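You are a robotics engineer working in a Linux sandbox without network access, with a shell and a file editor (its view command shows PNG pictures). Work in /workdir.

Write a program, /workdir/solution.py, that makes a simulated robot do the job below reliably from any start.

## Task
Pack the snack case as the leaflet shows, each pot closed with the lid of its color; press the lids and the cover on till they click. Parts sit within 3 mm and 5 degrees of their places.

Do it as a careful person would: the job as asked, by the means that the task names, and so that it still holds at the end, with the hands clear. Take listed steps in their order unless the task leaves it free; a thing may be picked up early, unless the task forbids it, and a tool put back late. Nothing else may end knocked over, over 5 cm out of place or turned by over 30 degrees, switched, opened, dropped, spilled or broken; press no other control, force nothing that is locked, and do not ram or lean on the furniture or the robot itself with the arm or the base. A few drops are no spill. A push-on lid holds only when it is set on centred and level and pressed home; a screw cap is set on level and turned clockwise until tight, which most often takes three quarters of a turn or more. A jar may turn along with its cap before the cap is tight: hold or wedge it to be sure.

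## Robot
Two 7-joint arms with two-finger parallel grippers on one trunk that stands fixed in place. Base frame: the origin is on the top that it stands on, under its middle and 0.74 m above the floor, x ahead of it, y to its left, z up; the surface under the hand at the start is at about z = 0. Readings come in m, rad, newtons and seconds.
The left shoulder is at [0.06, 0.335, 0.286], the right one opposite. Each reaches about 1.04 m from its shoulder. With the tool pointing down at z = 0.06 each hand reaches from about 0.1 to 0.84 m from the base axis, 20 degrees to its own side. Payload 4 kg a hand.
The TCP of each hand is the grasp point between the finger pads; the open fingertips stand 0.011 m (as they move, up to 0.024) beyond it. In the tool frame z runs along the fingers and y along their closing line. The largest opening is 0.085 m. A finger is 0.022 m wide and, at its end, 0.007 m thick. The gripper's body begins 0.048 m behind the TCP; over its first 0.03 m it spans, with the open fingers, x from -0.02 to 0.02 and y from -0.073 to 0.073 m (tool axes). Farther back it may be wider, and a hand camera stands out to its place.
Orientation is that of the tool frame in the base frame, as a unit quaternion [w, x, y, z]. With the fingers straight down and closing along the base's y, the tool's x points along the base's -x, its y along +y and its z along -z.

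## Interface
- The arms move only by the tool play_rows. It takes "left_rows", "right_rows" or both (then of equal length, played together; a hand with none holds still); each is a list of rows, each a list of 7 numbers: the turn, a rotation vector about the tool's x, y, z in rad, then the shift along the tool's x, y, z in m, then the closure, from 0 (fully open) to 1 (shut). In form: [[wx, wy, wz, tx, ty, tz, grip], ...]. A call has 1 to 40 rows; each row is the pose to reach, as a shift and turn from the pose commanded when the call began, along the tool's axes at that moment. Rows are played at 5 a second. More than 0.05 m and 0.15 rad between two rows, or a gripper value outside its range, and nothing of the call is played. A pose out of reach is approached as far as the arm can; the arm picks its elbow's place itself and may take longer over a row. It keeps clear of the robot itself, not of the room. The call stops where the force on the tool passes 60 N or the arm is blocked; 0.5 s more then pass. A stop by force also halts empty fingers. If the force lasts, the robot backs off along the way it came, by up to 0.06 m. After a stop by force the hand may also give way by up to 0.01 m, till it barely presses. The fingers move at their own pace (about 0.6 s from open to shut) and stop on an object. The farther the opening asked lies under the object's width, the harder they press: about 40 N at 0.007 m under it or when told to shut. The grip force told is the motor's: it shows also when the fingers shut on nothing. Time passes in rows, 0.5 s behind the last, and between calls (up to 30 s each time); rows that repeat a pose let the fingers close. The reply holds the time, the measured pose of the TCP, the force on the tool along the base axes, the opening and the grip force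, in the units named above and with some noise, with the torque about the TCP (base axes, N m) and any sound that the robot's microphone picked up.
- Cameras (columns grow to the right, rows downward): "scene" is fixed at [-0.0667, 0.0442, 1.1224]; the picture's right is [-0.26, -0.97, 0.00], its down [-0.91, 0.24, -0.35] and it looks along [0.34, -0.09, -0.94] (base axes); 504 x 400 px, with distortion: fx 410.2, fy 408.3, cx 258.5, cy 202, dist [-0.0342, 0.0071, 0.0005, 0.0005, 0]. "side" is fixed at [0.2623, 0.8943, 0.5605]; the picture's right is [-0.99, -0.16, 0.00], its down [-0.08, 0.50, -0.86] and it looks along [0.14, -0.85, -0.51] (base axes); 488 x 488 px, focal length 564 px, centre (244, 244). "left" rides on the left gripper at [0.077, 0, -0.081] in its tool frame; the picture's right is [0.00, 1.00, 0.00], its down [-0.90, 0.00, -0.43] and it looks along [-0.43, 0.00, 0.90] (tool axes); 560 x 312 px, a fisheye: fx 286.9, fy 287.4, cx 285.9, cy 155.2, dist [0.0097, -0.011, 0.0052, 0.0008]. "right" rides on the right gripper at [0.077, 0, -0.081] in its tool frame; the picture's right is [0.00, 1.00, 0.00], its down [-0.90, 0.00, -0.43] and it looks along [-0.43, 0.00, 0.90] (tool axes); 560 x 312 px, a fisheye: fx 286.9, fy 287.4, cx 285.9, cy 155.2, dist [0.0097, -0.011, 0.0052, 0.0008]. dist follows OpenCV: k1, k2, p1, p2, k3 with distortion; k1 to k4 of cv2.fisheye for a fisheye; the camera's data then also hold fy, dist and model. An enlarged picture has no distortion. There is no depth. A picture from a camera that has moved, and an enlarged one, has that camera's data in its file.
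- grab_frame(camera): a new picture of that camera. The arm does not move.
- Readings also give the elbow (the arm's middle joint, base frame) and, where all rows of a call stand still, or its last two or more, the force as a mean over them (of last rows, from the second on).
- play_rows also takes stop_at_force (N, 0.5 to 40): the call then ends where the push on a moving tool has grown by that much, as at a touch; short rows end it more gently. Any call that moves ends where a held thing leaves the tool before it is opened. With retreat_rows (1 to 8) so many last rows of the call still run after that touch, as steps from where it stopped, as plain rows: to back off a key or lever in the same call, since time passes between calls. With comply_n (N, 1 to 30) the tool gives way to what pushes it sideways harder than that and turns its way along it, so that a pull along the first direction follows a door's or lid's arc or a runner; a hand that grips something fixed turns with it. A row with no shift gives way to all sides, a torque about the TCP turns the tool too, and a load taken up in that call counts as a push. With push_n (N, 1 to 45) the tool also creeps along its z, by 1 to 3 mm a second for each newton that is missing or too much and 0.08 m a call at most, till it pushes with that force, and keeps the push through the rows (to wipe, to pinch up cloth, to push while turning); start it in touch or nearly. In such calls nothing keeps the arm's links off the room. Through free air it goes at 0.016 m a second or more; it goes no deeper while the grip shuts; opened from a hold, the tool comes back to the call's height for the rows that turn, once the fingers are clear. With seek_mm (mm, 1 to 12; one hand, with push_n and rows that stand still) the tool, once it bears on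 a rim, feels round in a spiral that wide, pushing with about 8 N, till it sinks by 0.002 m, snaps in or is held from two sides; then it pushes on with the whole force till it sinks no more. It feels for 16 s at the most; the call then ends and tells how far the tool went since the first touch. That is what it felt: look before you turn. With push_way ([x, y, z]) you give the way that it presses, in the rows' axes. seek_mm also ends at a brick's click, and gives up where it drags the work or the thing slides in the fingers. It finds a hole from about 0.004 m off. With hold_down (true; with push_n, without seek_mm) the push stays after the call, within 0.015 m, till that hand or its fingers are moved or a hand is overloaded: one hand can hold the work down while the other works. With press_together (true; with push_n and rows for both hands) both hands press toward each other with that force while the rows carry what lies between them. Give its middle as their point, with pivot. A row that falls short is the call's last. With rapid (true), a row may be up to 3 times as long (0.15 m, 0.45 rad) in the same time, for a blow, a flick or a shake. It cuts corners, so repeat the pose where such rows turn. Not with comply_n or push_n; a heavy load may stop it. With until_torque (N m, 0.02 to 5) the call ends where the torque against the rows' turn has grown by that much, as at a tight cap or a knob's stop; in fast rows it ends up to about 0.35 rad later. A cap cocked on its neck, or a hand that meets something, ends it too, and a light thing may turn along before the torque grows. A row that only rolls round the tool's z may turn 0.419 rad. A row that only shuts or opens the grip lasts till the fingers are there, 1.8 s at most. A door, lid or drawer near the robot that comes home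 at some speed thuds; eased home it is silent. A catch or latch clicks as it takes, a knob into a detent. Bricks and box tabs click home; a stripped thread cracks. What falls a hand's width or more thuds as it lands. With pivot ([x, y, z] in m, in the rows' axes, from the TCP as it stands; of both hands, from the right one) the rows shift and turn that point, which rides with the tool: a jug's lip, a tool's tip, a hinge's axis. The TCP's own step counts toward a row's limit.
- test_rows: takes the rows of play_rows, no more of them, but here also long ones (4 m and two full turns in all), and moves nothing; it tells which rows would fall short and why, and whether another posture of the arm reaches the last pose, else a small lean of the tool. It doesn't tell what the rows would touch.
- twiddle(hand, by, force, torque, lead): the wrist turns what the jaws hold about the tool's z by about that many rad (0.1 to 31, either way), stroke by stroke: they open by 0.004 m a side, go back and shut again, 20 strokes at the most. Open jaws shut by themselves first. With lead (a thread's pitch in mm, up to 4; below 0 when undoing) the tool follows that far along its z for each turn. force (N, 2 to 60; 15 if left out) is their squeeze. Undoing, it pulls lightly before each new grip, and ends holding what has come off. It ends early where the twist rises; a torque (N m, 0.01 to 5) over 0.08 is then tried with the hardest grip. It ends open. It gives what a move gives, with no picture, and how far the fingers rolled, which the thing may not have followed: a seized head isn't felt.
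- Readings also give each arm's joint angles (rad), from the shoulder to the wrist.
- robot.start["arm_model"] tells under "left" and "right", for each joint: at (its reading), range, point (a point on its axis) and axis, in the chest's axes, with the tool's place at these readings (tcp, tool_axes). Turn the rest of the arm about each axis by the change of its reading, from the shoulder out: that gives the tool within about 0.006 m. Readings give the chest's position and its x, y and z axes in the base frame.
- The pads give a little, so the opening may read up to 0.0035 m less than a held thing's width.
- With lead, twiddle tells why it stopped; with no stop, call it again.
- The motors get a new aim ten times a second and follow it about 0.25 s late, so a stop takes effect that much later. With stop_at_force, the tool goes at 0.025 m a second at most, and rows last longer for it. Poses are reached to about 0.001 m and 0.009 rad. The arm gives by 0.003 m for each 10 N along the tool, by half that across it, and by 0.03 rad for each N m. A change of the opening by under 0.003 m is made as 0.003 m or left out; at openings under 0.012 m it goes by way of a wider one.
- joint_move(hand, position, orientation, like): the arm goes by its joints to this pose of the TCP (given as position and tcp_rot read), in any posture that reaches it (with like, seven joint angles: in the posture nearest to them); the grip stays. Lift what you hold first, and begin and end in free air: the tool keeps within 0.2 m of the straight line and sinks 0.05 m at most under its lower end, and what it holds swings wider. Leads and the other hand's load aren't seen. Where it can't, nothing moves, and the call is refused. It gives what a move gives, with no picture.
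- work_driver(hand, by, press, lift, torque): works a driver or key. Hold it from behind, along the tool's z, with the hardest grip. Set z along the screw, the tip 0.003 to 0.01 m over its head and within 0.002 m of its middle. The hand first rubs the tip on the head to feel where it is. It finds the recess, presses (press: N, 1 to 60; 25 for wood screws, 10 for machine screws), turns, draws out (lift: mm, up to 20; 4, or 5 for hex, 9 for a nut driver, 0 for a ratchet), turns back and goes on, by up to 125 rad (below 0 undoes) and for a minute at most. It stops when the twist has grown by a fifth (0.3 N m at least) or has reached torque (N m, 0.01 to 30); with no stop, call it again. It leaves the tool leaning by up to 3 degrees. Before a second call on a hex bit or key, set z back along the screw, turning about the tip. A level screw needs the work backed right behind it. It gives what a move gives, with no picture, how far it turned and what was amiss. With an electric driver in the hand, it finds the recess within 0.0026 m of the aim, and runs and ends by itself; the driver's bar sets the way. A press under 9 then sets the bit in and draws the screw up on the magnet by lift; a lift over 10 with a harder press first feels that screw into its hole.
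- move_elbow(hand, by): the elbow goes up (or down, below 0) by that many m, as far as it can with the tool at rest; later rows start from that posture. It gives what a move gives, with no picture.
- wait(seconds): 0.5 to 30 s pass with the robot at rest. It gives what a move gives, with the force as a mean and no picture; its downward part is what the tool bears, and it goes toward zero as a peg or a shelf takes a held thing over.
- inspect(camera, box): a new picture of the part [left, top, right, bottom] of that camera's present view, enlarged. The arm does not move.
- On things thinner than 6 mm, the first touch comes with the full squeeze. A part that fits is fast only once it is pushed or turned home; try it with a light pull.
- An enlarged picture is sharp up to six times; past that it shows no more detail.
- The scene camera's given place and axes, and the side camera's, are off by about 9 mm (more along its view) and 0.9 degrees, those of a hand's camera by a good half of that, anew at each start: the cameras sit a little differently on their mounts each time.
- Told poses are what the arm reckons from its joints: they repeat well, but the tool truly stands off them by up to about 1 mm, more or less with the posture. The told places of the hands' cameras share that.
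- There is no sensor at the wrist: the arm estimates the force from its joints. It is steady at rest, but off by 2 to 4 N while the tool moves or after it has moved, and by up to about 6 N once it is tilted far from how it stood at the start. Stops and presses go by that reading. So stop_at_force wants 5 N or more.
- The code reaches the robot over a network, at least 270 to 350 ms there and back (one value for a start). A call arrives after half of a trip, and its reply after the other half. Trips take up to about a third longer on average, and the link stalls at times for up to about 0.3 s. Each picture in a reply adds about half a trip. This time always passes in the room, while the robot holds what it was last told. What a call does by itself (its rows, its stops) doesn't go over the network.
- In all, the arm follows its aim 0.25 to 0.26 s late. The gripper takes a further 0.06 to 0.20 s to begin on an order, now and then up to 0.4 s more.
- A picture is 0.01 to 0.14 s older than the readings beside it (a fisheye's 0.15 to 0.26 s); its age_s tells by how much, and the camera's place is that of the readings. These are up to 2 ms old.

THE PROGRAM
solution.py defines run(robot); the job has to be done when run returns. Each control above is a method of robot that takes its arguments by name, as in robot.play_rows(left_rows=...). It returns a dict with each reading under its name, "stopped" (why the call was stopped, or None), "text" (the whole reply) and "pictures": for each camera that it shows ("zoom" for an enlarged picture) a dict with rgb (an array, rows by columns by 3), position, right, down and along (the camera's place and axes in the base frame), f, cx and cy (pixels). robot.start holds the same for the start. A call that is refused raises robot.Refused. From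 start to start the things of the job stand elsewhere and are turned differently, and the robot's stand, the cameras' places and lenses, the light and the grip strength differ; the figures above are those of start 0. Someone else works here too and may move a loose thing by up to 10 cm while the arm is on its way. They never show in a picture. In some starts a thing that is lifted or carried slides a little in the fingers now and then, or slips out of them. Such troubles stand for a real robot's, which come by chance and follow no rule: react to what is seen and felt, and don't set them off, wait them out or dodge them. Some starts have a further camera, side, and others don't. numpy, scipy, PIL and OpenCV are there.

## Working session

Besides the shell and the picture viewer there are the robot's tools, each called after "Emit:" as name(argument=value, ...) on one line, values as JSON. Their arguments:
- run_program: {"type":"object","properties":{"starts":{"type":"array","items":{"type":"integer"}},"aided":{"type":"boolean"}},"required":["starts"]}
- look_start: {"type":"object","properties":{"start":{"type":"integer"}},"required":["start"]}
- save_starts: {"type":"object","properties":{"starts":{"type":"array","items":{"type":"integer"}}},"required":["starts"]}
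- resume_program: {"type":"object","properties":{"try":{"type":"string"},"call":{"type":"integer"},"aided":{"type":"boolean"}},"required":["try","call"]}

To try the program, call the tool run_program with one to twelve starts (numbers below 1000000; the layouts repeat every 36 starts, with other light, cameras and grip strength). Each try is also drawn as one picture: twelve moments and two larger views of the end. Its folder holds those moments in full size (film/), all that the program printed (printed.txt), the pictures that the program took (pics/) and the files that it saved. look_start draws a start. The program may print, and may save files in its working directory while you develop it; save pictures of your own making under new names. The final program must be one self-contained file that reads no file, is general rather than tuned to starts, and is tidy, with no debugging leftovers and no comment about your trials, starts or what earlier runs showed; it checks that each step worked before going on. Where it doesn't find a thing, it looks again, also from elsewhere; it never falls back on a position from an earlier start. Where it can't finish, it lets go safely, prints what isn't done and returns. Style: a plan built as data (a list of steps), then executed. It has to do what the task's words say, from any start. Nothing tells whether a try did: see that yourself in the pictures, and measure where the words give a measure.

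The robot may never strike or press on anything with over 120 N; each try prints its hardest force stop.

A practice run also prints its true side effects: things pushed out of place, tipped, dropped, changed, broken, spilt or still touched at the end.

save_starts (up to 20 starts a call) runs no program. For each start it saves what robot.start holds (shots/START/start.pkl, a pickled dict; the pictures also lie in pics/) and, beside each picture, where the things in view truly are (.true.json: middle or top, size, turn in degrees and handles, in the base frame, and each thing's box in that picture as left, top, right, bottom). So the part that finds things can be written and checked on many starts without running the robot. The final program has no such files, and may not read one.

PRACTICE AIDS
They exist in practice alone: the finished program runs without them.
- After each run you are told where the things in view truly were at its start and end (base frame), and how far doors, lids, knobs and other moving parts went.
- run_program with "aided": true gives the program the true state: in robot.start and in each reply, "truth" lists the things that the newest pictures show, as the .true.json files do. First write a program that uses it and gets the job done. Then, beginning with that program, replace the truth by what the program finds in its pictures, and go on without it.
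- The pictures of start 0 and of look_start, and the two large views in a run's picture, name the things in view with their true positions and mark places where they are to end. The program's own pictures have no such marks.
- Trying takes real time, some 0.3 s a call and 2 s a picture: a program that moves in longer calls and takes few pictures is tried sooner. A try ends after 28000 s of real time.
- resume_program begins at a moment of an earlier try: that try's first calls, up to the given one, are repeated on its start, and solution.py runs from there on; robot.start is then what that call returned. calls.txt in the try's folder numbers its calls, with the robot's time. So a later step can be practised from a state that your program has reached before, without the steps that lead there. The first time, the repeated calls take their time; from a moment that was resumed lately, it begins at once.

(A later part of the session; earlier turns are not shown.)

Emit:
run_program(starts=[134,136,137,138,139,142,143,145,122,124,130,131], aided=true)

```text
start 134: the program ran to its end; ended at 893 s after 480 calls; force stops 0; side effects: none; picture: runs/052_start134/film.png
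truly, at the start (base frame, m): snack case middle [0.355, 0.01, 0.028], turned -90.0 degrees; long divider middle [0.304, -0.287, 0.03], turned -88.0 degrees; short divider middle [0.264, -0.288, 0.03], turned -88.0 degrees; short divider middle [0.224, -0.29, 0.03], turned -88.0 degrees; red dip pot middle [0.345, 0.305, 0.023], turned -90.0 degrees; yellow dip pot middle [0.429, 0.261, 0.023], turned 47.0 degrees; blue dip pot middle [0.42, 0.356, 0.023], turned -1.0 degrees; raisin box middle [0.406, 0.503, 0.011], turned -70.0 degrees; mini cracker pack middle [0.563, 0.306, 0.015], turned 86.0 degrees; oat bite pack middle [0.594, 0.385, 0.01], turned -166.0 degrees; red dip pot lid middle [0.326, 0.396, 0.011], turned 146.0 degrees; yellow dip pot lid middle [0.186, 0.028, 0.006], turned -28.0 degrees; blue dip pot lid middle [0.081, 0.2, 0.006], turned -46.0 degrees; snack case cover middle [0.413, -0.283, 0.02], turned -88.0 degrees; white tray middle [0.345, 0.305, 0.006], turned -90.0 degrees; leaflet middle [0.637, 0.001, 0.133], turned -89.0 degrees
truly, at the end (base frame, m): snack case middle [0.356, 0.009, 0.028], turned -90.0 degrees; long divider middle [0.356, 0.01, 0.027], turned -90.0 degrees; short divider middle [0.356, -0.031, 0.027], turned 0.0 degrees; short divider middle [0.356, 0.049, 0.027], turned -180.0 degrees; red dip pot middle [0.396, 0.09, 0.024], turned -60.0 degrees; yellow dip pot middle [0.316, 0.009, 0.024], turned 33.0 degrees; blue dip pot middle [0.397, -0.07, 0.024], turned -109.0 degrees; raisin box middle [0.315, 0.09, 0.017], turned -90.0 degrees; mini cracker pack middle [0.397, 0.009, 0.021], turned -90.0 degrees; oat bite pack middle [0.316, -0.072, 0.016], turned -90.0 degrees; red dip pot lid middle [0.396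, 0.09, 0.041], turned 116.0 degrees; yellow dip pot lid middle [0.316, 0.009, 0.041], turned -53.0 degrees; blue dip pot lid middle [0.397, -0.07, 0.041], turned 33.0 degrees; snack case cover middle [0.356, 0.009, 0.063], turned -90.0 degrees; white tray middle [0.349, -0.286, 0.012], turned -88.0 degrees
 real 1185

start 136: the program ran to its end; ended at 851 s after 494 calls; force stops 0; side effects: none; picture: runs/052_start136/film.png
truly, at the start (base frame, m): snack case middle [0.303, -0.139, 0.028], turned -89.0 degrees; long divider middle [0.245, -0.459, 0.03], turned -86.0 degrees; short divider middle [0.205, -0.462, 0.03], turned -86.0 degrees; short divider middle [0.165, -0.465, 0.03], turned -86.0 degrees; red dip pot middle [0.295, 0.155, 0.023], turned -90.0 degrees; yellow dip pot middle [0.208, 0.141, 0.023], turned -175.0 degrees; blue dip pot middle [0.295, 0.24, 0.023], turned -90.0 degrees; raisin box middle [0.441, -0.207, 0.011], turned -96.0 degrees; mini cracker pack middle [0.204, 0.349, 0.015], turned -118.0 degrees; oat bite pack middle [0.085, 0.114, 0.01], turned 159.0 degrees; red dip pot lid middle [0.21, 0.24, 0.011], turned 90.0 degrees; yellow dip pot lid middle [0.376, 0.266, 0.011], turned 94.0 degrees; blue dip pot lid middle [0.135, -0.105, 0.006], turned 138.0 degrees; snack case cover middle [0.353, -0.451, 0.02], turned -86.0 degrees; leaflet middle [0.592, -0.127, 0.133], turned -91.0 degrees; white tray middle [0.295, 0.155, 0.006], turned -90.0 degrees
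truly, at the end (base frame, m): snack case middle [0.303, -0.14, 0.028], turned -89.0 degrees; long divider middle [0.303, -0.14, 0.027], turned 91.0 degrees; short divider middle [0.304, -0.18, 0.027], turned 1.0 degrees; short divider middle [0.303, -0.1, 0.027], turned 1.0 degrees; red dip pot middle [0.341, -0.057, 0.024], turned -122.0 degrees; yellow dip pot middle [0.263, -0.139, 0.024], turned -39.0 degrees; blue dip pot middle [0.344, -0.219, 0.024], turned -33.0 degrees; raisin box middle [0.26, -0.06, 0.017], turned -88.0 degrees; mini cracker pack middle [0.344, -0.139, 0.021], turned -89.0 degrees; oat bite pack middle [0.264, -0.221, 0.016], turned -89.0 degrees; red dip pot lid middle [0.341, -0.057, 0.041], turned 92.0 degrees; yellow dip pot lid middle [0.263, -0.139, 0.041], turned 141.0 degrees; blue dip pot lid middle [0.344, -0.219, 0.041], turned 3.0 degrees; snack case cover middle [0.303, -0.14, 0.063], turned -89.0 degrees; white tray middle [0.29, -0.455, 0.012], turned -86.0 degrees
 real 1146

start 137: the program ran to its end; ended at 888 s after 488 calls; force stops 0; side effects: none; picture: runs/052_start137/film.png
truly, at the start (base frame, m): snack case middle [0.355, -0.09, 0.028], turned -90.0 degrees; long divider middle [0.305, -0.38, 0.03], turned -88.0 degrees; short divider middle [0.265, -0.381, 0.03], turned -88.0 degrees; short divider middle [0.225, -0.383, 0.03], turned -88.0 degrees; red dip pot middle [0.348, 0.198, 0.023], turned -89.0 degrees; yellow dip pot middle [0.488, -0.008, 0.018], turned 66.0 degrees; blue dip pot middle [0.302, 0.107, 0.023], turned -172.0 degrees; raisin box middle [0.376, 0.103, 0.016], turned 16.0 degrees; mini cracker pack middle [0.285, 0.429, 0.015], turned -114.0 degrees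; oat bite pack middle [0.484, 0.407, 0.01], turned -15.0 degrees; red dip pot lid middle [0.282, 0.208, 0.011], turned -86.0 degrees; yellow dip pot lid middle [0.074, 0.159, 0.006], turned 118.0 degrees; blue dip pot lid middle [0.201, -0.087, 0.006], turned -164.0 degrees; snack case cover middle [0.414, -0.375, 0.02], turned -88.0 degrees; leaflet middle [0.635, -0.09, 0.133], turned -90.0 degrees; white tray middle [0.348, 0.198, 0.006], turned -89.0 degrees
truly, at the end (base frame, m): snack case middle [0.355, -0.09, 0.028], turned -90.0 degrees; long divider middle [0.356, -0.089, 0.027], turned -90.0 degrees; short divider middle [0.355, -0.049, 0.027], turned 0.0 degrees; short divider middle [0.356, -0.129, 0.027], turned 0.0 degrees; red dip pot middle [0.397, -0.01, 0.024], turned -45.0 degrees; yellow dip pot middle [0.315, -0.091, 0.024], turned -128.0 degrees; blue dip pot middle [0.396, -0.171, 0.024], turned -173.0 degrees; raisin box middle [0.315, -0.009, 0.017], turned -90.0 degrees; mini cracker pack middle [0.396, -0.089, 0.021], turned -90.0 degrees; oat bite pack middle [0.314, -0.17, 0.016], turned -90.0 degrees; red dip pot lid middle [0.397, -0.01, 0.041], turned -116.0 degrees; yellow dip pot lid middle [0.315, -0.091, 0.041], turned -92.0 degrees; blue dip pot lid middle [0.396, -0.171, 0.041], turned 136.0 degrees; snack case cover middle [0.355, -0.09, 0.063], turned -90.0 degrees; white tray middle [0.35, -0.378, 0.012], turned -88.0 degrees
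 real 1227

start 138: the program ran to its end; ended at 840 s after 455 calls; force stops 0; side effects: none; picture: runs/052_start138/film.png
truly, at the start (base frame, m): snack case middle [0.369, -0.085, 0.028], turned -84.0 degrees; long divider middle [0.301, -0.39, 0.03], turned -89.0 degrees; short divider middle [0.261, -0.391, 0.03], turned -89.0 degrees; short divider middle [0.221, -0.391, 0.03], turned -89.0 degrees; red dip pot middle [0.345, 0.205, 0.023], turned -90.0 degrees; yellow dip pot middle [0.06, 0.189, 0.018], turned 22.0 degrees; blue dip pot middle [0.251, 0.401, 0.018], turned 99.0 degrees; raisin box middle [0.505, 0.044, 0.011], turned -91.0 degrees; mini cracker pack middle [0.44, 0.164, 0.02], turned 132.0 degrees; oat bite pack middle [0.577, 0.271, 0.01], turned 113.0 degrees; red dip pot lid middle [0.377, 0.44, 0.006], turned -27.0 degrees; yellow dip pot lid middle [0.372, 0.298, 0.011], turned -52.0 degrees; blue dip pot lid middle [0.215, -0.066, 0.006], turned 113.0 degrees; snack case cover middle [0.41, -0.389, 0.02], turned -89.0 degrees; white tray middle [0.345, 0.205, 0.006], turned -90.0 degrees; leaflet middle [0.637, -0.051, 0.133], turned -90.0 degrees
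truly, at the end (base frame, m): snack case middle [0.369, -0.085, 0.028], turned -84.0 degrees; long divider middle [0.37, -0.085, 0.027], turned -84.0 degrees; short divider middle [0.366, -0.046, 0.027], turned 6.0 degrees; short divider middle [0.373, -0.125, 0.027], turned -175.0 degrees; red dip pot middle [0.401, -0.001, 0.024], turned -130.0 degrees; yellow dip pot middle [0.329, -0.09, 0.024], turned 133.0 degrees; blue dip pot middle [0.418, -0.163, 0.024], turned -13.0 degrees; raisin box middle [0.322, -0.008, 0.017], turned -85.0 degrees; mini cracker pack middle [0.41, -0.082, 0.021], turned -84.0 degrees; oat bite pack middle [0.336, -0.169, 0.016], turned -84.0 degrees; red dip pot lid middle [0.401, -0.001, 0.041], turned -82.0 degrees; yellow dip pot lid middle [0.329, -0.09, 0.041], turned 73.0 degrees; blue dip pot lid middle [0.418, -0.163, 0.041], turned -137.0 degrees; snack case cover middle [0.369, -0.085, 0.063], turned -84.0 degrees; white tray middle [0.347, -0.39, 0.012], turned -89.0 degrees
 real 1137

start 139: the program ran to its end; ended at 854 s after 453 calls; force stops 0; side effects: none; picture: runs/052_start139/film.png
truly, at the start (base frame, m): snack case middle [0.295, -0.044, 0.028], turned -90.0 degrees; long divider middle [0.247, -0.35, 0.03], turned -88.0 degrees; short divider middle [0.207, -0.352, 0.03], turned -88.0 degrees; short divider middle [0.167, -0.354, 0.03], turned -88.0 degrees; red dip pot middle [0.295, 0.255, 0.023], turned -90.0 degrees; yellow dip pot middle [0.394, 0.259, 0.023], turned -49.0 degrees; blue dip pot middle [0.283, 0.335, 0.023], turned -145.0 degrees; raisin box middle [0.442, 0.038, 0.011], turned -56.0 degrees; mini cracker pack middle [0.51, 0.293, 0.015], turned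 -132.0 degrees; oat bite pack middle [0.039, 0.109, 0.01], turned 107.0 degrees; red dip pot lid middle [0.359, 0.483, 0.006], turned -97.0 degrees; yellow dip pot lid middle [0.139, -0.102, 0.006], turned 128.0 degrees; blue dip pot lid middle [0.155, 0.002, 0.006], turned 54.0 degrees; snack case cover middle [0.356, -0.346, 0.02], turned -88.0 degrees; leaflet middle [0.585, -0.04, 0.133], turned -90.0 degrees; white tray middle [0.295, 0.255, 0.006], turned -90.0 degrees
truly, at the end (base frame, m): snack case middle [0.295, -0.044, 0.028], turned -90.0 degrees; long divider middle [0.295, -0.043, 0.027], turned -90.0 degrees; short divider middle [0.295, -0.004, 0.027], turned 0.0 degrees; short divider middle [0.295, -0.084, 0.027], turned 0.0 degrees; red dip pot middle [0.336, 0.037, 0.024], turned -44.0 degrees; yellow dip pot middle [0.255, -0.043, 0.024], turned -94.0 degrees; blue dip pot middle [0.335, -0.124, 0.024], turned 126.0 degrees; raisin box middle [0.255, 0.037, 0.017], turned -90.0 degrees; mini cracker pack middle [0.336, -0.044, 0.021], turned -90.0 degrees; oat bite pack middle [0.256, -0.124, 0.016], turned -90.0 degrees; red dip pot lid middle [0.336, 0.037, 0.041], turned -141.0 degrees; yellow dip pot lid middle [0.255, -0.043, 0.041], turned -22.0 degrees; blue dip pot lid middle [0.335, -0.124, 0.041], turned 55.0 degrees; snack case cover middle [0.295, -0.044, 0.063], turned -90.0 degrees; white tray middle [0.292, -0.349, 0.012], turned -88.0 degrees
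 real 1141

start 142: the program ran to its end; ended at 986 s after 505 calls; force stops 0; side effects: none; picture: runs/052_start142/film.png
truly, at the start (base frame, m): snack case middle [0.372, 0.117, 0.028], turned -96.0 degrees; long divider middle [0.299, -0.208, 0.03], turned -83.0 degrees; short divider middle [0.259, -0.212, 0.03], turned -83.0 degrees; short divider middle [0.219, -0.217, 0.03], turned -83.0 degrees; red dip pot middle [0.345, 0.405, 0.023], turned -90.0 degrees; yellow dip pot middle [0.532, 0.576, 0.018], turned 158.0 degrees; blue dip pot middle [0.421, 0.37, 0.023], turned -115.0 degrees; raisin box middle [0.228, 0.373, 0.016], turned 90.0 degrees; mini cracker pack middle [0.314, 0.302, 0.02], turned 79.0 degrees; oat bite pack middle [0.388, 0.295, 0.015], turned -154.0 degrees; red dip pot lid middle [0.265, 0.616, 0.006], turned 47.0 degrees; yellow dip pot lid middle [0.144, 0.454, 0.006], turned 91.0 degrees; blue dip pot lid middle [0.148, 0.243, 0.006], turned 177.0 degrees; snack case cover middle [0.407, -0.195, 0.02], turned -83.0 degrees; leaflet middle [0.639, 0.124, 0.133], turned -92.0 degrees; white tray middle [0.345, 0.405, 0.006], turned -90.0 degrees
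truly, at the end (base frame, m): snack case middle [0.373, 0.117, 0.028], turned -96.0 degrees; long divider middle [0.373, 0.117, 0.027], turned -96.0 degrees; short divider middle [0.368, 0.078, 0.027], turned -6.0 degrees; short divider middle [0.377, 0.157, 0.027], turned -6.0 degrees; red dip pot middle [0.42, 0.194, 0.024], turned 54.0 degrees; yellow dip pot middle [0.332, 0.123, 0.024], turned -147.0 degrees; blue dip pot middle [0.405, 0.033, 0.024], turned 118.0 degrees; raisin box middle [0.341, 0.202, 0.017], turned -96.0 degrees; mini cracker pack middle [0.413, 0.113, 0.021], turned -96.0 degrees; oat bite pack middle [0.323, 0.042, 0.016], turned -96.0 degrees; red dip pot lid middle [0.42, 0.194, 0.041], turned 26.0 degrees; yellow dip pot lid middle [0.332, 0.123, 0.041], turned -24.0 degrees; blue dip pot lid middle [0.405, 0.033, 0.041], turned -54.0 degrees; snack case cover middle [0.373, 0.117, 0.063], turned -96.0 degrees; white tray middle [0.345, 0.405, 0.006], turned -90.0 degrees; white tray middle [0.344, -0.202, 0.012], turned -83.0 degrees
 real 1266

start 143: the program ran to its end; ended at 830 s after 444 calls; force stops 0; side effects: none; picture: runs/052_start143/film.png
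truly, at the start (base frame, m): snack case middle [0.355, -0.09, 0.028], turned -90.0 degrees; long divider middle [0.317, -0.375, 0.03], turned -91.0 degrees; short divider middle [0.277, -0.374, 0.03], turned -91.0 degrees; short divider middle [0.237, -0.374, 0.03], turned -91.0 degrees; red dip pot middle [0.36, 0.219, 0.023], turned -94.0 degrees; yellow dip pot middle [0.355, 0.134, 0.023], turned -94.0 degrees; blue dip pot middle [0.159, 0.158, 0.018], turned 133.0 degrees; raisin box middle [0.357, 0.288, 0.016], turned -89.0 degrees; mini cracker pack middle [0.444, 0.267, 0.02], turned -171.0 degrees; oat bite pack middle [0.493, -0.014, 0.01], turned 24.0 degrees; red dip pot lid middle [0.04, 0.149, 0.006], turned -142.0 degrees; yellow dip pot lid middle [0.277, 0.148, 0.011], turned 173.0 degrees; blue dip pot lid middle [0.202, -0.072, 0.006], turned 109.0 degrees; snack case cover middle [0.426, -0.376, 0.02], turned -91.0 degrees; leaflet middle [0.644, -0.114, 0.133], turned -89.0 degrees; white tray middle [0.36, 0.219, 0.006], turned -94.0 degrees
truly, at the end (base frame, m): snack case middle [0.356, -0.09, 0.028], turned -90.0 degrees; long divider middle [0.356, -0.09, 0.027], turned -90.0 degrees; short divider middle [0.356, -0.13, 0.027], turned -180.0 degrees; short divider middle [0.355, -0.05, 0.027], turned 0.0 degrees; red dip pot middle [0.396, -0.009, 0.024], turned -125.0 degrees; yellow dip pot middle [0.315, -0.091, 0.024], turned -4.0 degrees; blue dip pot middle [0.397, -0.171, 0.024], turned 88.0 degrees; raisin box middle [0.315, -0.009, 0.017], turned -90.0 degrees; mini cracker pack middle [0.397, -0.089, 0.021], turned -90.0 degrees; oat bite pack middle [0.313, -0.171, 0.016], turned -90.0 degrees; red dip pot lid middle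 [0.396, -0.009, 0.041], turned -6.0 degrees; yellow dip pot lid middle [0.315, -0.091, 0.041], turned -97.0 degrees; blue dip pot lid middle [0.397, -0.171, 0.041], turned 49.0 degrees; snack case cover middle [0.356, -0.09, 0.063], turned -90.0 degrees; white tray middle [0.363, -0.375, 0.012], turned -91.0 degrees
 real 1154

start 145: the program ran to its end; ended at 972 s after 514 calls; force stops 0; side effects: none; picture: runs/052_start145/film.png
truly, at the start (base frame, m): snack case middle [0.361, -0.099, 0.028], turned -92.0 degrees; long divider middle [0.298, -0.404, 0.03], turned -90.0 degrees; short divider middle [0.258, -0.404, 0.03], turned -90.0 degrees; short divider middle [0.218, -0.403, 0.03], turned -90.0 degrees; red dip pot middle [0.36, 0.223, 0.023], turned -89.0 degrees; yellow dip pot middle [0.361, 0.138, 0.023], turned -89.0 degrees; blue dip pot middle [0.321, 0.299, 0.023], turned -6.0 degrees; raisin box middle [0.448, 0.194, 0.016], turned -113.0 degrees; mini cracker pack middle [0.449, 0.28, 0.02], turned 148.0 degrees; oat bite pack middle [0.171, 0.111, 0.01], turned 52.0 degrees; red dip pot lid middle [0.218, 0.032, 0.006], turned 153.0 degrees; yellow dip pot lid middle [0.269, 0.155, 0.011], turned 109.0 degrees; blue dip pot lid middle [0.225, -0.157, 0.006], turned -70.0 degrees; snack case cover middle [0.407, -0.404, 0.02], turned -90.0 degrees; leaflet middle [0.637, -0.084, 0.133], turned -88.0 degrees; white tray middle [0.343, -0.404, 0.012], turned -90.0 degrees
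truly, at the end (base frame, m): snack case middle [0.361, -0.099, 0.028], turned -92.0 degrees; long divider middle [0.361, -0.099, 0.027], turned -92.0 degrees; short divider middle [0.362, -0.059, 0.027], turned -2.0 degrees; short divider middle [0.359, -0.139, 0.027], turned 178.0 degrees; red dip pot middle [0.404, -0.021, 0.024], turned -59.0 degrees; yellow dip pot middle [0.32, -0.098, 0.024], turned -17.0 degrees; blue dip pot middle [0.398, -0.181, 0.024], turned -51.0 degrees; raisin box middle [0.324, -0.017, 0.017], turned -92.0 degrees; mini cracker pack middle [0.402, -0.1, 0.021], turned -92.0 degrees; oat bite pack middle [0.317, -0.178, 0.016], turned -92.0 degrees; red dip pot lid middle [0.404, -0.021, 0.041], turned 165.0 degrees; yellow dip pot lid middle [0.32, -0.098, 0.041], turned -13.0 degrees; blue dip pot lid middle [0.398, -0.181, 0.041], turned -27.0 degrees; snack case cover middle [0.361, -0.099, 0.063], turned -92.0 degrees; white tray middle [0.342, -0.404, 0.012], turned -90.0 degrees
 real 1274

start 122: the program ran to its end; ended at 878 s after 489 calls; force stops 0; side effects: none; picture: runs/052_start122/film.png
truly, at the start (base frame, m): snack case middle [0.325, -0.028, 0.028], turned -90.0 degrees; long divider middle [0.248, -0.337, 0.03], turned -86.0 degrees; short divider middle [0.208, -0.34, 0.03], turned -86.0 degrees; short divider middle [0.168, -0.343, 0.03], turned -86.0 degrees; red dip pot middle [0.295, 0.255, 0.023], turned -90.0 degrees; yellow dip pot middle [0.236, 0.165, 0.023], turned -153.0 degrees; blue dip pot middle [0.212, 0.258, 0.023], turned 73.0 degrees; raisin box middle [0.407, 0.17, 0.016], turned -89.0 degrees; mini cracker pack middle [0.366, 0.271, 0.02], turned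 5.0 degrees; oat bite pack middle [0.184, 0.346, 0.015], turned 106.0 degrees; red dip pot lid middle [0.461, 0.366, 0.006], turned -14.0 degrees; yellow dip pot lid middle [0.121, 0.061, 0.006], turned -100.0 degrees; blue dip pot lid middle [0.357, 0.46, 0.006], turned -74.0 degrees; snack case cover middle [0.357, -0.33, 0.02], turned -86.0 degrees; leaflet middle [0.587, -0.055, 0.133], turned -92.0 degrees; white tray middle [0.295, 0.255, 0.006], turned -90.0 degrees
truly, at the end (base frame, m): snack case middle [0.325, -0.028, 0.028], turned -90.0 degrees; long divider middle [0.324, -0.028, 0.027], turned -90.0 degrees; short divider middle [0.324, 0.012, 0.027], turned 0.0 degrees; short divider middle [0.325, -0.068, 0.027], turned 0.0 degrees; red dip pot middle [0.364, 0.053, 0.024], turned -60.0 degrees; yellow dip pot middle [0.284, -0.028, 0.024], turned -77.0 degrees; blue dip pot middle [0.365, -0.108, 0.024], turned -17.0 degrees; raisin box middle [0.283, 0.053, 0.017], turned -90.0 degrees; mini cracker pack middle [0.365, -0.028, 0.021], turned -90.0 degrees; oat bite pack middle [0.284, -0.109, 0.016], turned -90.0 degrees; red dip pot lid middle [0.364, 0.053, 0.041], turned 31.0 degrees; yellow dip pot lid middle [0.284, -0.028, 0.041], turned -144.0 degrees; blue dip pot lid middle [0.365, -0.108, 0.041], turned -180.0 degrees; snack case cover middle [0.325, -0.028, 0.063], turned -90.0 degrees; white tray middle [0.293, -0.334, 0.012], turned -86.0 degrees
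 real 1137

start 124: the program ran to its end; ended at 866 s after 460 calls; force stops 0; side effects: none; picture: runs/052_start124/film.png
truly, at the start (base frame, m): snack case middle [0.377, -0.082, 0.028], turned -94.0 degrees; long divider middle [0.301, -0.38, 0.03], turned -89.0 degrees; short divider middle [0.261, -0.38, 0.03], turned -89.0 degrees; short divider middle [0.221, -0.381, 0.03], turned -89.0 degrees; red dip pot middle [0.345, 0.205, 0.023], turned -90.0 degrees; yellow dip pot middle [0.129, 0.124, 0.018], turned 112.0 degrees; blue dip pot middle [0.312, 0.432, 0.018], turned 145.0 degrees; raisin box middle [0.579, 0.197, 0.011], turned 134.0 degrees; mini cracker pack middle [0.433, 0.205, 0.02], turned -91.0 degrees; oat bite pack middle [0.276, 0.286, 0.015], turned 139.0 degrees; red dip pot lid middle [0.085, 0.208, 0.006], turned -69.0 degrees; yellow dip pot lid middle [0.218, -0.051, 0.006], turned -124.0 degrees; blue dip pot lid middle [0.373, 0.125, 0.011], turned 138.0 degrees; snack case cover middle [0.41, -0.378, 0.02], turned -89.0 degrees; white tray middle [0.345, 0.205, 0.006], turned -90.0 degrees; leaflet middle [0.63, -0.113, 0.133], turned -93.0 degrees
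truly, at the end (base frame, m): snack case middle [0.378, -0.083, 0.028], turned -94.0 degrees; long divider middle [0.378, -0.083, 0.027], turned -94.0 degrees; short divider middle [0.375, -0.123, 0.027], turned 175.0 degrees; short divider middle [0.381, -0.043, 0.027], turned -4.0 degrees; red dip pot middle [0.425, -0.005, 0.024], turned -124.0 degrees; yellow dip pot middle [0.338, -0.08, 0.024], turned 77.0 degrees; blue dip pot middle [0.412, -0.166, 0.024], turned -55.0 degrees; raisin box middle [0.343, 0.0, 0.017], turned -94.0 degrees; mini cracker pack middle [0.417, -0.086, 0.021], turned -94.0 degrees; oat bite pack middle [0.33, -0.159, 0.016], turned -95.0 degrees; red dip pot lid middle [0.425, -0.005, 0.041], turned -68.0 degrees; yellow dip pot lid middle [0.338, -0.08, 0.041], turned 82.0 degrees; blue dip pot lid middle [0.412, -0.166, 0.041], turned -137.0 degrees; snack case cover middle [0.378, -0.083, 0.063], turned -94.0 degrees; white tray middle [0.346, -0.379, 0.012], turned -89.0 degrees
 real 1138

start 130: the program ran to its end; ended at 974 s after 521 calls; force stops 0; side effects: none; picture: runs/052_start130/film.png
truly, at the start (base frame, m): snack case middle [0.337, -0.044, 0.028], turned -91.0 degrees; long divider middle [0.297, -0.333, 0.03], turned -90.0 degrees; short divider middle [0.257, -0.333, 0.03], turned -90.0 degrees; short divider middle [0.217, -0.333, 0.03], turned -90.0 degrees; red dip pot middle [0.345, 0.255, 0.023], turned -90.0 degrees; yellow dip pot middle [0.443, 0.171, 0.023], turned 115.0 degrees; blue dip pot middle [0.329, 0.327, 0.023], turned -126.0 degrees; raisin box middle [0.492, -0.121, 0.011], turned 178.0 degrees; mini cracker pack middle [0.372, 0.484, 0.015], turned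 168.0 degrees; oat bite pack middle [0.45, 0.254, 0.015], turned 19.0 degrees; red dip pot lid middle [0.587, 0.302, 0.006], turned 104.0 degrees; yellow dip pot lid middle [0.112, 0.073, 0.006], turned -111.0 degrees; blue dip pot lid middle [0.266, 0.228, 0.011], turned -109.0 degrees; snack case cover middle [0.406, -0.332, 0.02], turned -90.0 degrees; leaflet middle [0.646, -0.05, 0.133], turned -89.0 degrees; white tray middle [0.345, 0.255, 0.006], turned -90.0 degrees
truly, at the end (base frame, m): snack case middle [0.337, -0.045, 0.028], turned -91.0 degrees; long divider middle [0.337, -0.045, 0.027], turned -92.0 degrees; short divider middle [0.336, -0.085, 0.027], turned 178.0 degrees; short divider middle [0.338, -0.005, 0.027], turned -1.0 degrees; red dip pot middle [0.378, 0.034, 0.024], turned 57.0 degrees; yellow dip pot middle [0.296, -0.043, 0.024], turned 80.0 degrees; blue dip pot middle [0.375, -0.126, 0.024], turned 126.0 degrees; raisin box middle [0.299, 0.037, 0.017], turned -92.0 degrees; mini cracker pack middle [0.378, -0.045, 0.021], turned -92.0 degrees; oat bite pack middle [0.293, -0.124, 0.016], turned -92.0 degrees; red dip pot lid middle [0.378, 0.034, 0.041], turned 147.0 degrees; yellow dip pot lid middle [0.296, -0.043, 0.041], turned -68.0 degrees; blue dip pot lid middle [0.375, -0.126, 0.041], turned -65.0 degrees; snack case cover middle [0.337, -0.045, 0.063], turned -91.0 degrees; white tray middle [0.342, -0.333, 0.012], turned -90.0 degrees
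 real 1254

start 131: the program ran to its end; ended at 850 s after 448 calls; force stops 0; side effects: none; picture: runs/052_start131/film.png
truly, at the start (base frame, m): snack case middle [0.357, -0.044, 0.028], turned -89.0 degrees; long divider middle [0.301, -0.329, 0.03], turned -91.0 degrees; short divider middle [0.261, -0.328, 0.03], turned -91.0 degrees; short divider middle [0.221, -0.327, 0.03], turned -91.0 degrees; red dip pot middle [0.345, 0.255, 0.023], turned -90.0 degrees; yellow dip pot middle [0.375, 0.165, 0.023], turned -138.0 degrees; blue dip pot middle [0.345, 0.34, 0.023], turned -90.0 degrees; raisin box middle [0.153, 0.053, 0.011], turned 13.0 degrees; mini cracker pack middle [0.492, 0.054, 0.015], turned 68.0 degrees; oat bite pack middle [0.244, 0.181, 0.015], turned -155.0 degrees; red dip pot lid middle [0.568, 0.399, 0.006], turned 28.0 degrees; yellow dip pot lid middle [0.148, 0.178, 0.006], turned -25.0 degrees; blue dip pot lid middle [0.39, 0.462, 0.006], turned 88.0 degrees; snack case cover middle [0.41, -0.33, 0.02], turned -91.0 degrees; leaflet middle [0.641, -0.071, 0.133], turned -90.0 degrees; white tray middle [0.345, 0.255, 0.006], turned -90.0 degrees
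truly, at the end (base frame, m): snack case middle [0.358, -0.044, 0.028], turned -89.0 degrees; long divider middle [0.358, -0.045, 0.027], turned -89.0 degrees; short divider middle [0.357, -0.005, 0.027], turned -179.0 degrees; short divider middle [0.359, -0.085, 0.027], turned -179.0 degrees; red dip pot middle [0.397, 0.037, 0.024], turned -150.0 degrees; yellow dip pot middle [0.317, -0.045, 0.024], turned -63.0 degrees; blue dip pot middle [0.399, -0.125, 0.024], turned -14.0 degrees; raisin box middle [0.316, 0.035, 0.017], turned -90.0 degrees; mini cracker pack middle [0.398, -0.044, 0.021], turned -89.0 degrees; oat bite pack middle [0.317, -0.126, 0.016], turned -90.0 degrees; red dip pot lid middle [0.397, 0.037, 0.041], turned -17.0 degrees; yellow dip pot lid middle [0.317, -0.045, 0.041], turned 22.0 degrees; blue dip pot lid middle [0.399, -0.125, 0.041], turned -91.0 degrees; snack case cover middle [0.358, -0.044, 0.063], turned -89.0 degrees; white tray middle [0.346, -0.329, 0.012], turned -91.0 degrees
 real 1136
```

```bash
cd /workdir && ls dev runs | head -150 && wc -l src/* && cat dev/build.sh && cat dev/scan.py
```

```text
dev:
a.py
aid1.py
aid2.py
build.sh
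cache.py
cal.pkl
calls.py
col.py
cur.py
cyc.py
data.py
dr.py
drop.py
drop2.py
dump.py
e.py
e1.py
e2.py
e3.py
e4.py
e5.py
ed.py
ends.py
ends051.txt
ex.py
fall.py
fin.py
final_035.py
final_046.py
final_051.py
grip.py
grips.py
hist.py
hook.py
k1.py
l1.py
lay.py
leaf.py
log.sh
m2.py
mk.sh
mk2.sh
mlib.py
mont.py
mp.py
pics.py
press.py
q1.py
q2.py
r1.py
r2.py
r3.py
rp.py
s1.py
s2.py
s3.py
s4.py
s5.py
s6.py
scan.py
show.sh
slides.py
sq.py
sq2.py
sq3.py
sq4.py
sq5.py
sq6.py
sq7.py
src046
st.py
stuck.py
sv.py
t123.py
t2.py
t_plan.py
truth.py
tw.py
v2.py
v3.py
v4.py
v5.py
v6.py
v7.py
v8.py
v9.py
view
vt.py
x1.py
x2.py

runs:
003_start0
004_start0
005_start0
006_start0
007_start0
008_start0
009_start0
010_start1
010_start3
010_start4
010_start5
010_start6
010_start7
011_start1
011_start4
012_start1
013_start1
013_start10
013_start11
013_start3
013_start4
013_start5
013_start6
013_start7
013_start8
013_start9
014_start0
015_start0
015_start3
015_start4
015_start9
016_start1
016_start12
016_start13
016_start3
016_start4
016_start6
016_start7
016_start9
017_start1
017_start3
017_start4
017_start6
018_start3
019_start1
019_start3
019_start4
019_start6
020_start1
020_start3
020_start4
020_start6
021_start1
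021_start3
021_start5
021_start6
021_start7
   186 src/a_base.py
   628 src/b_vision.py
   393 src/c_arm.py
   201 src/d_grasp.py
   284 src/e_scene.py
   517 src/f_job.py
  2209 total
#!/bin/bash
# build.sh dev|drop|final
cd /workdir; F="src/a_base.py src/b_vision.py src/c_arm.py src/d_grasp.py src/e_scene.py src/f_job.py"
case "$1" in final) cat $F;; drop) cat $F dev/tw.py dev/hook.py dev/drop.py;; *) cat $F dev/tw.py dev/hook.py;; esac > solution.py
python3 -m py_compile solution.py && wc -l solution.py


# ======== test: extra views of the packed case ========
_review=Packer.review; NOTES=[]
def _note(tag):
    f=getattr(Packer,tag)
    def g(s,arm,step,*a,**k):
        r=f(s,arm,step,*a,**k)
        w=s.world.get(step.thing); w=arm.held if w is None and arm.load else w
        NOTES.append((tag,step.thing.name,arm.hand,arm.tool,None if w is None else inverse(s.world[CASE])@w,s.world[CASE],REC.T,REC.n))
        return r
    setattr(Packer,tag,g)
_note('check'); _note('has_settled')
def _scan(s,steps):
    out=dict(world={k.name:v for k,v in s.world.items()},notes=NOTES,views=[])
    for arm in s.arms:
        s.park(s.other(arm)); arm.opening=FULL_OPENING
        for v in s.circle_case(arm):
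            d=dict(vars(v)); d['rgb']=np.float16(d['rgb']); out['views'].append((arm.hand,d,REC.T))
    pickle.dump(out,open('scan.pkl','wb'))
    _review(s,steps)
Packer.review=_scan
```

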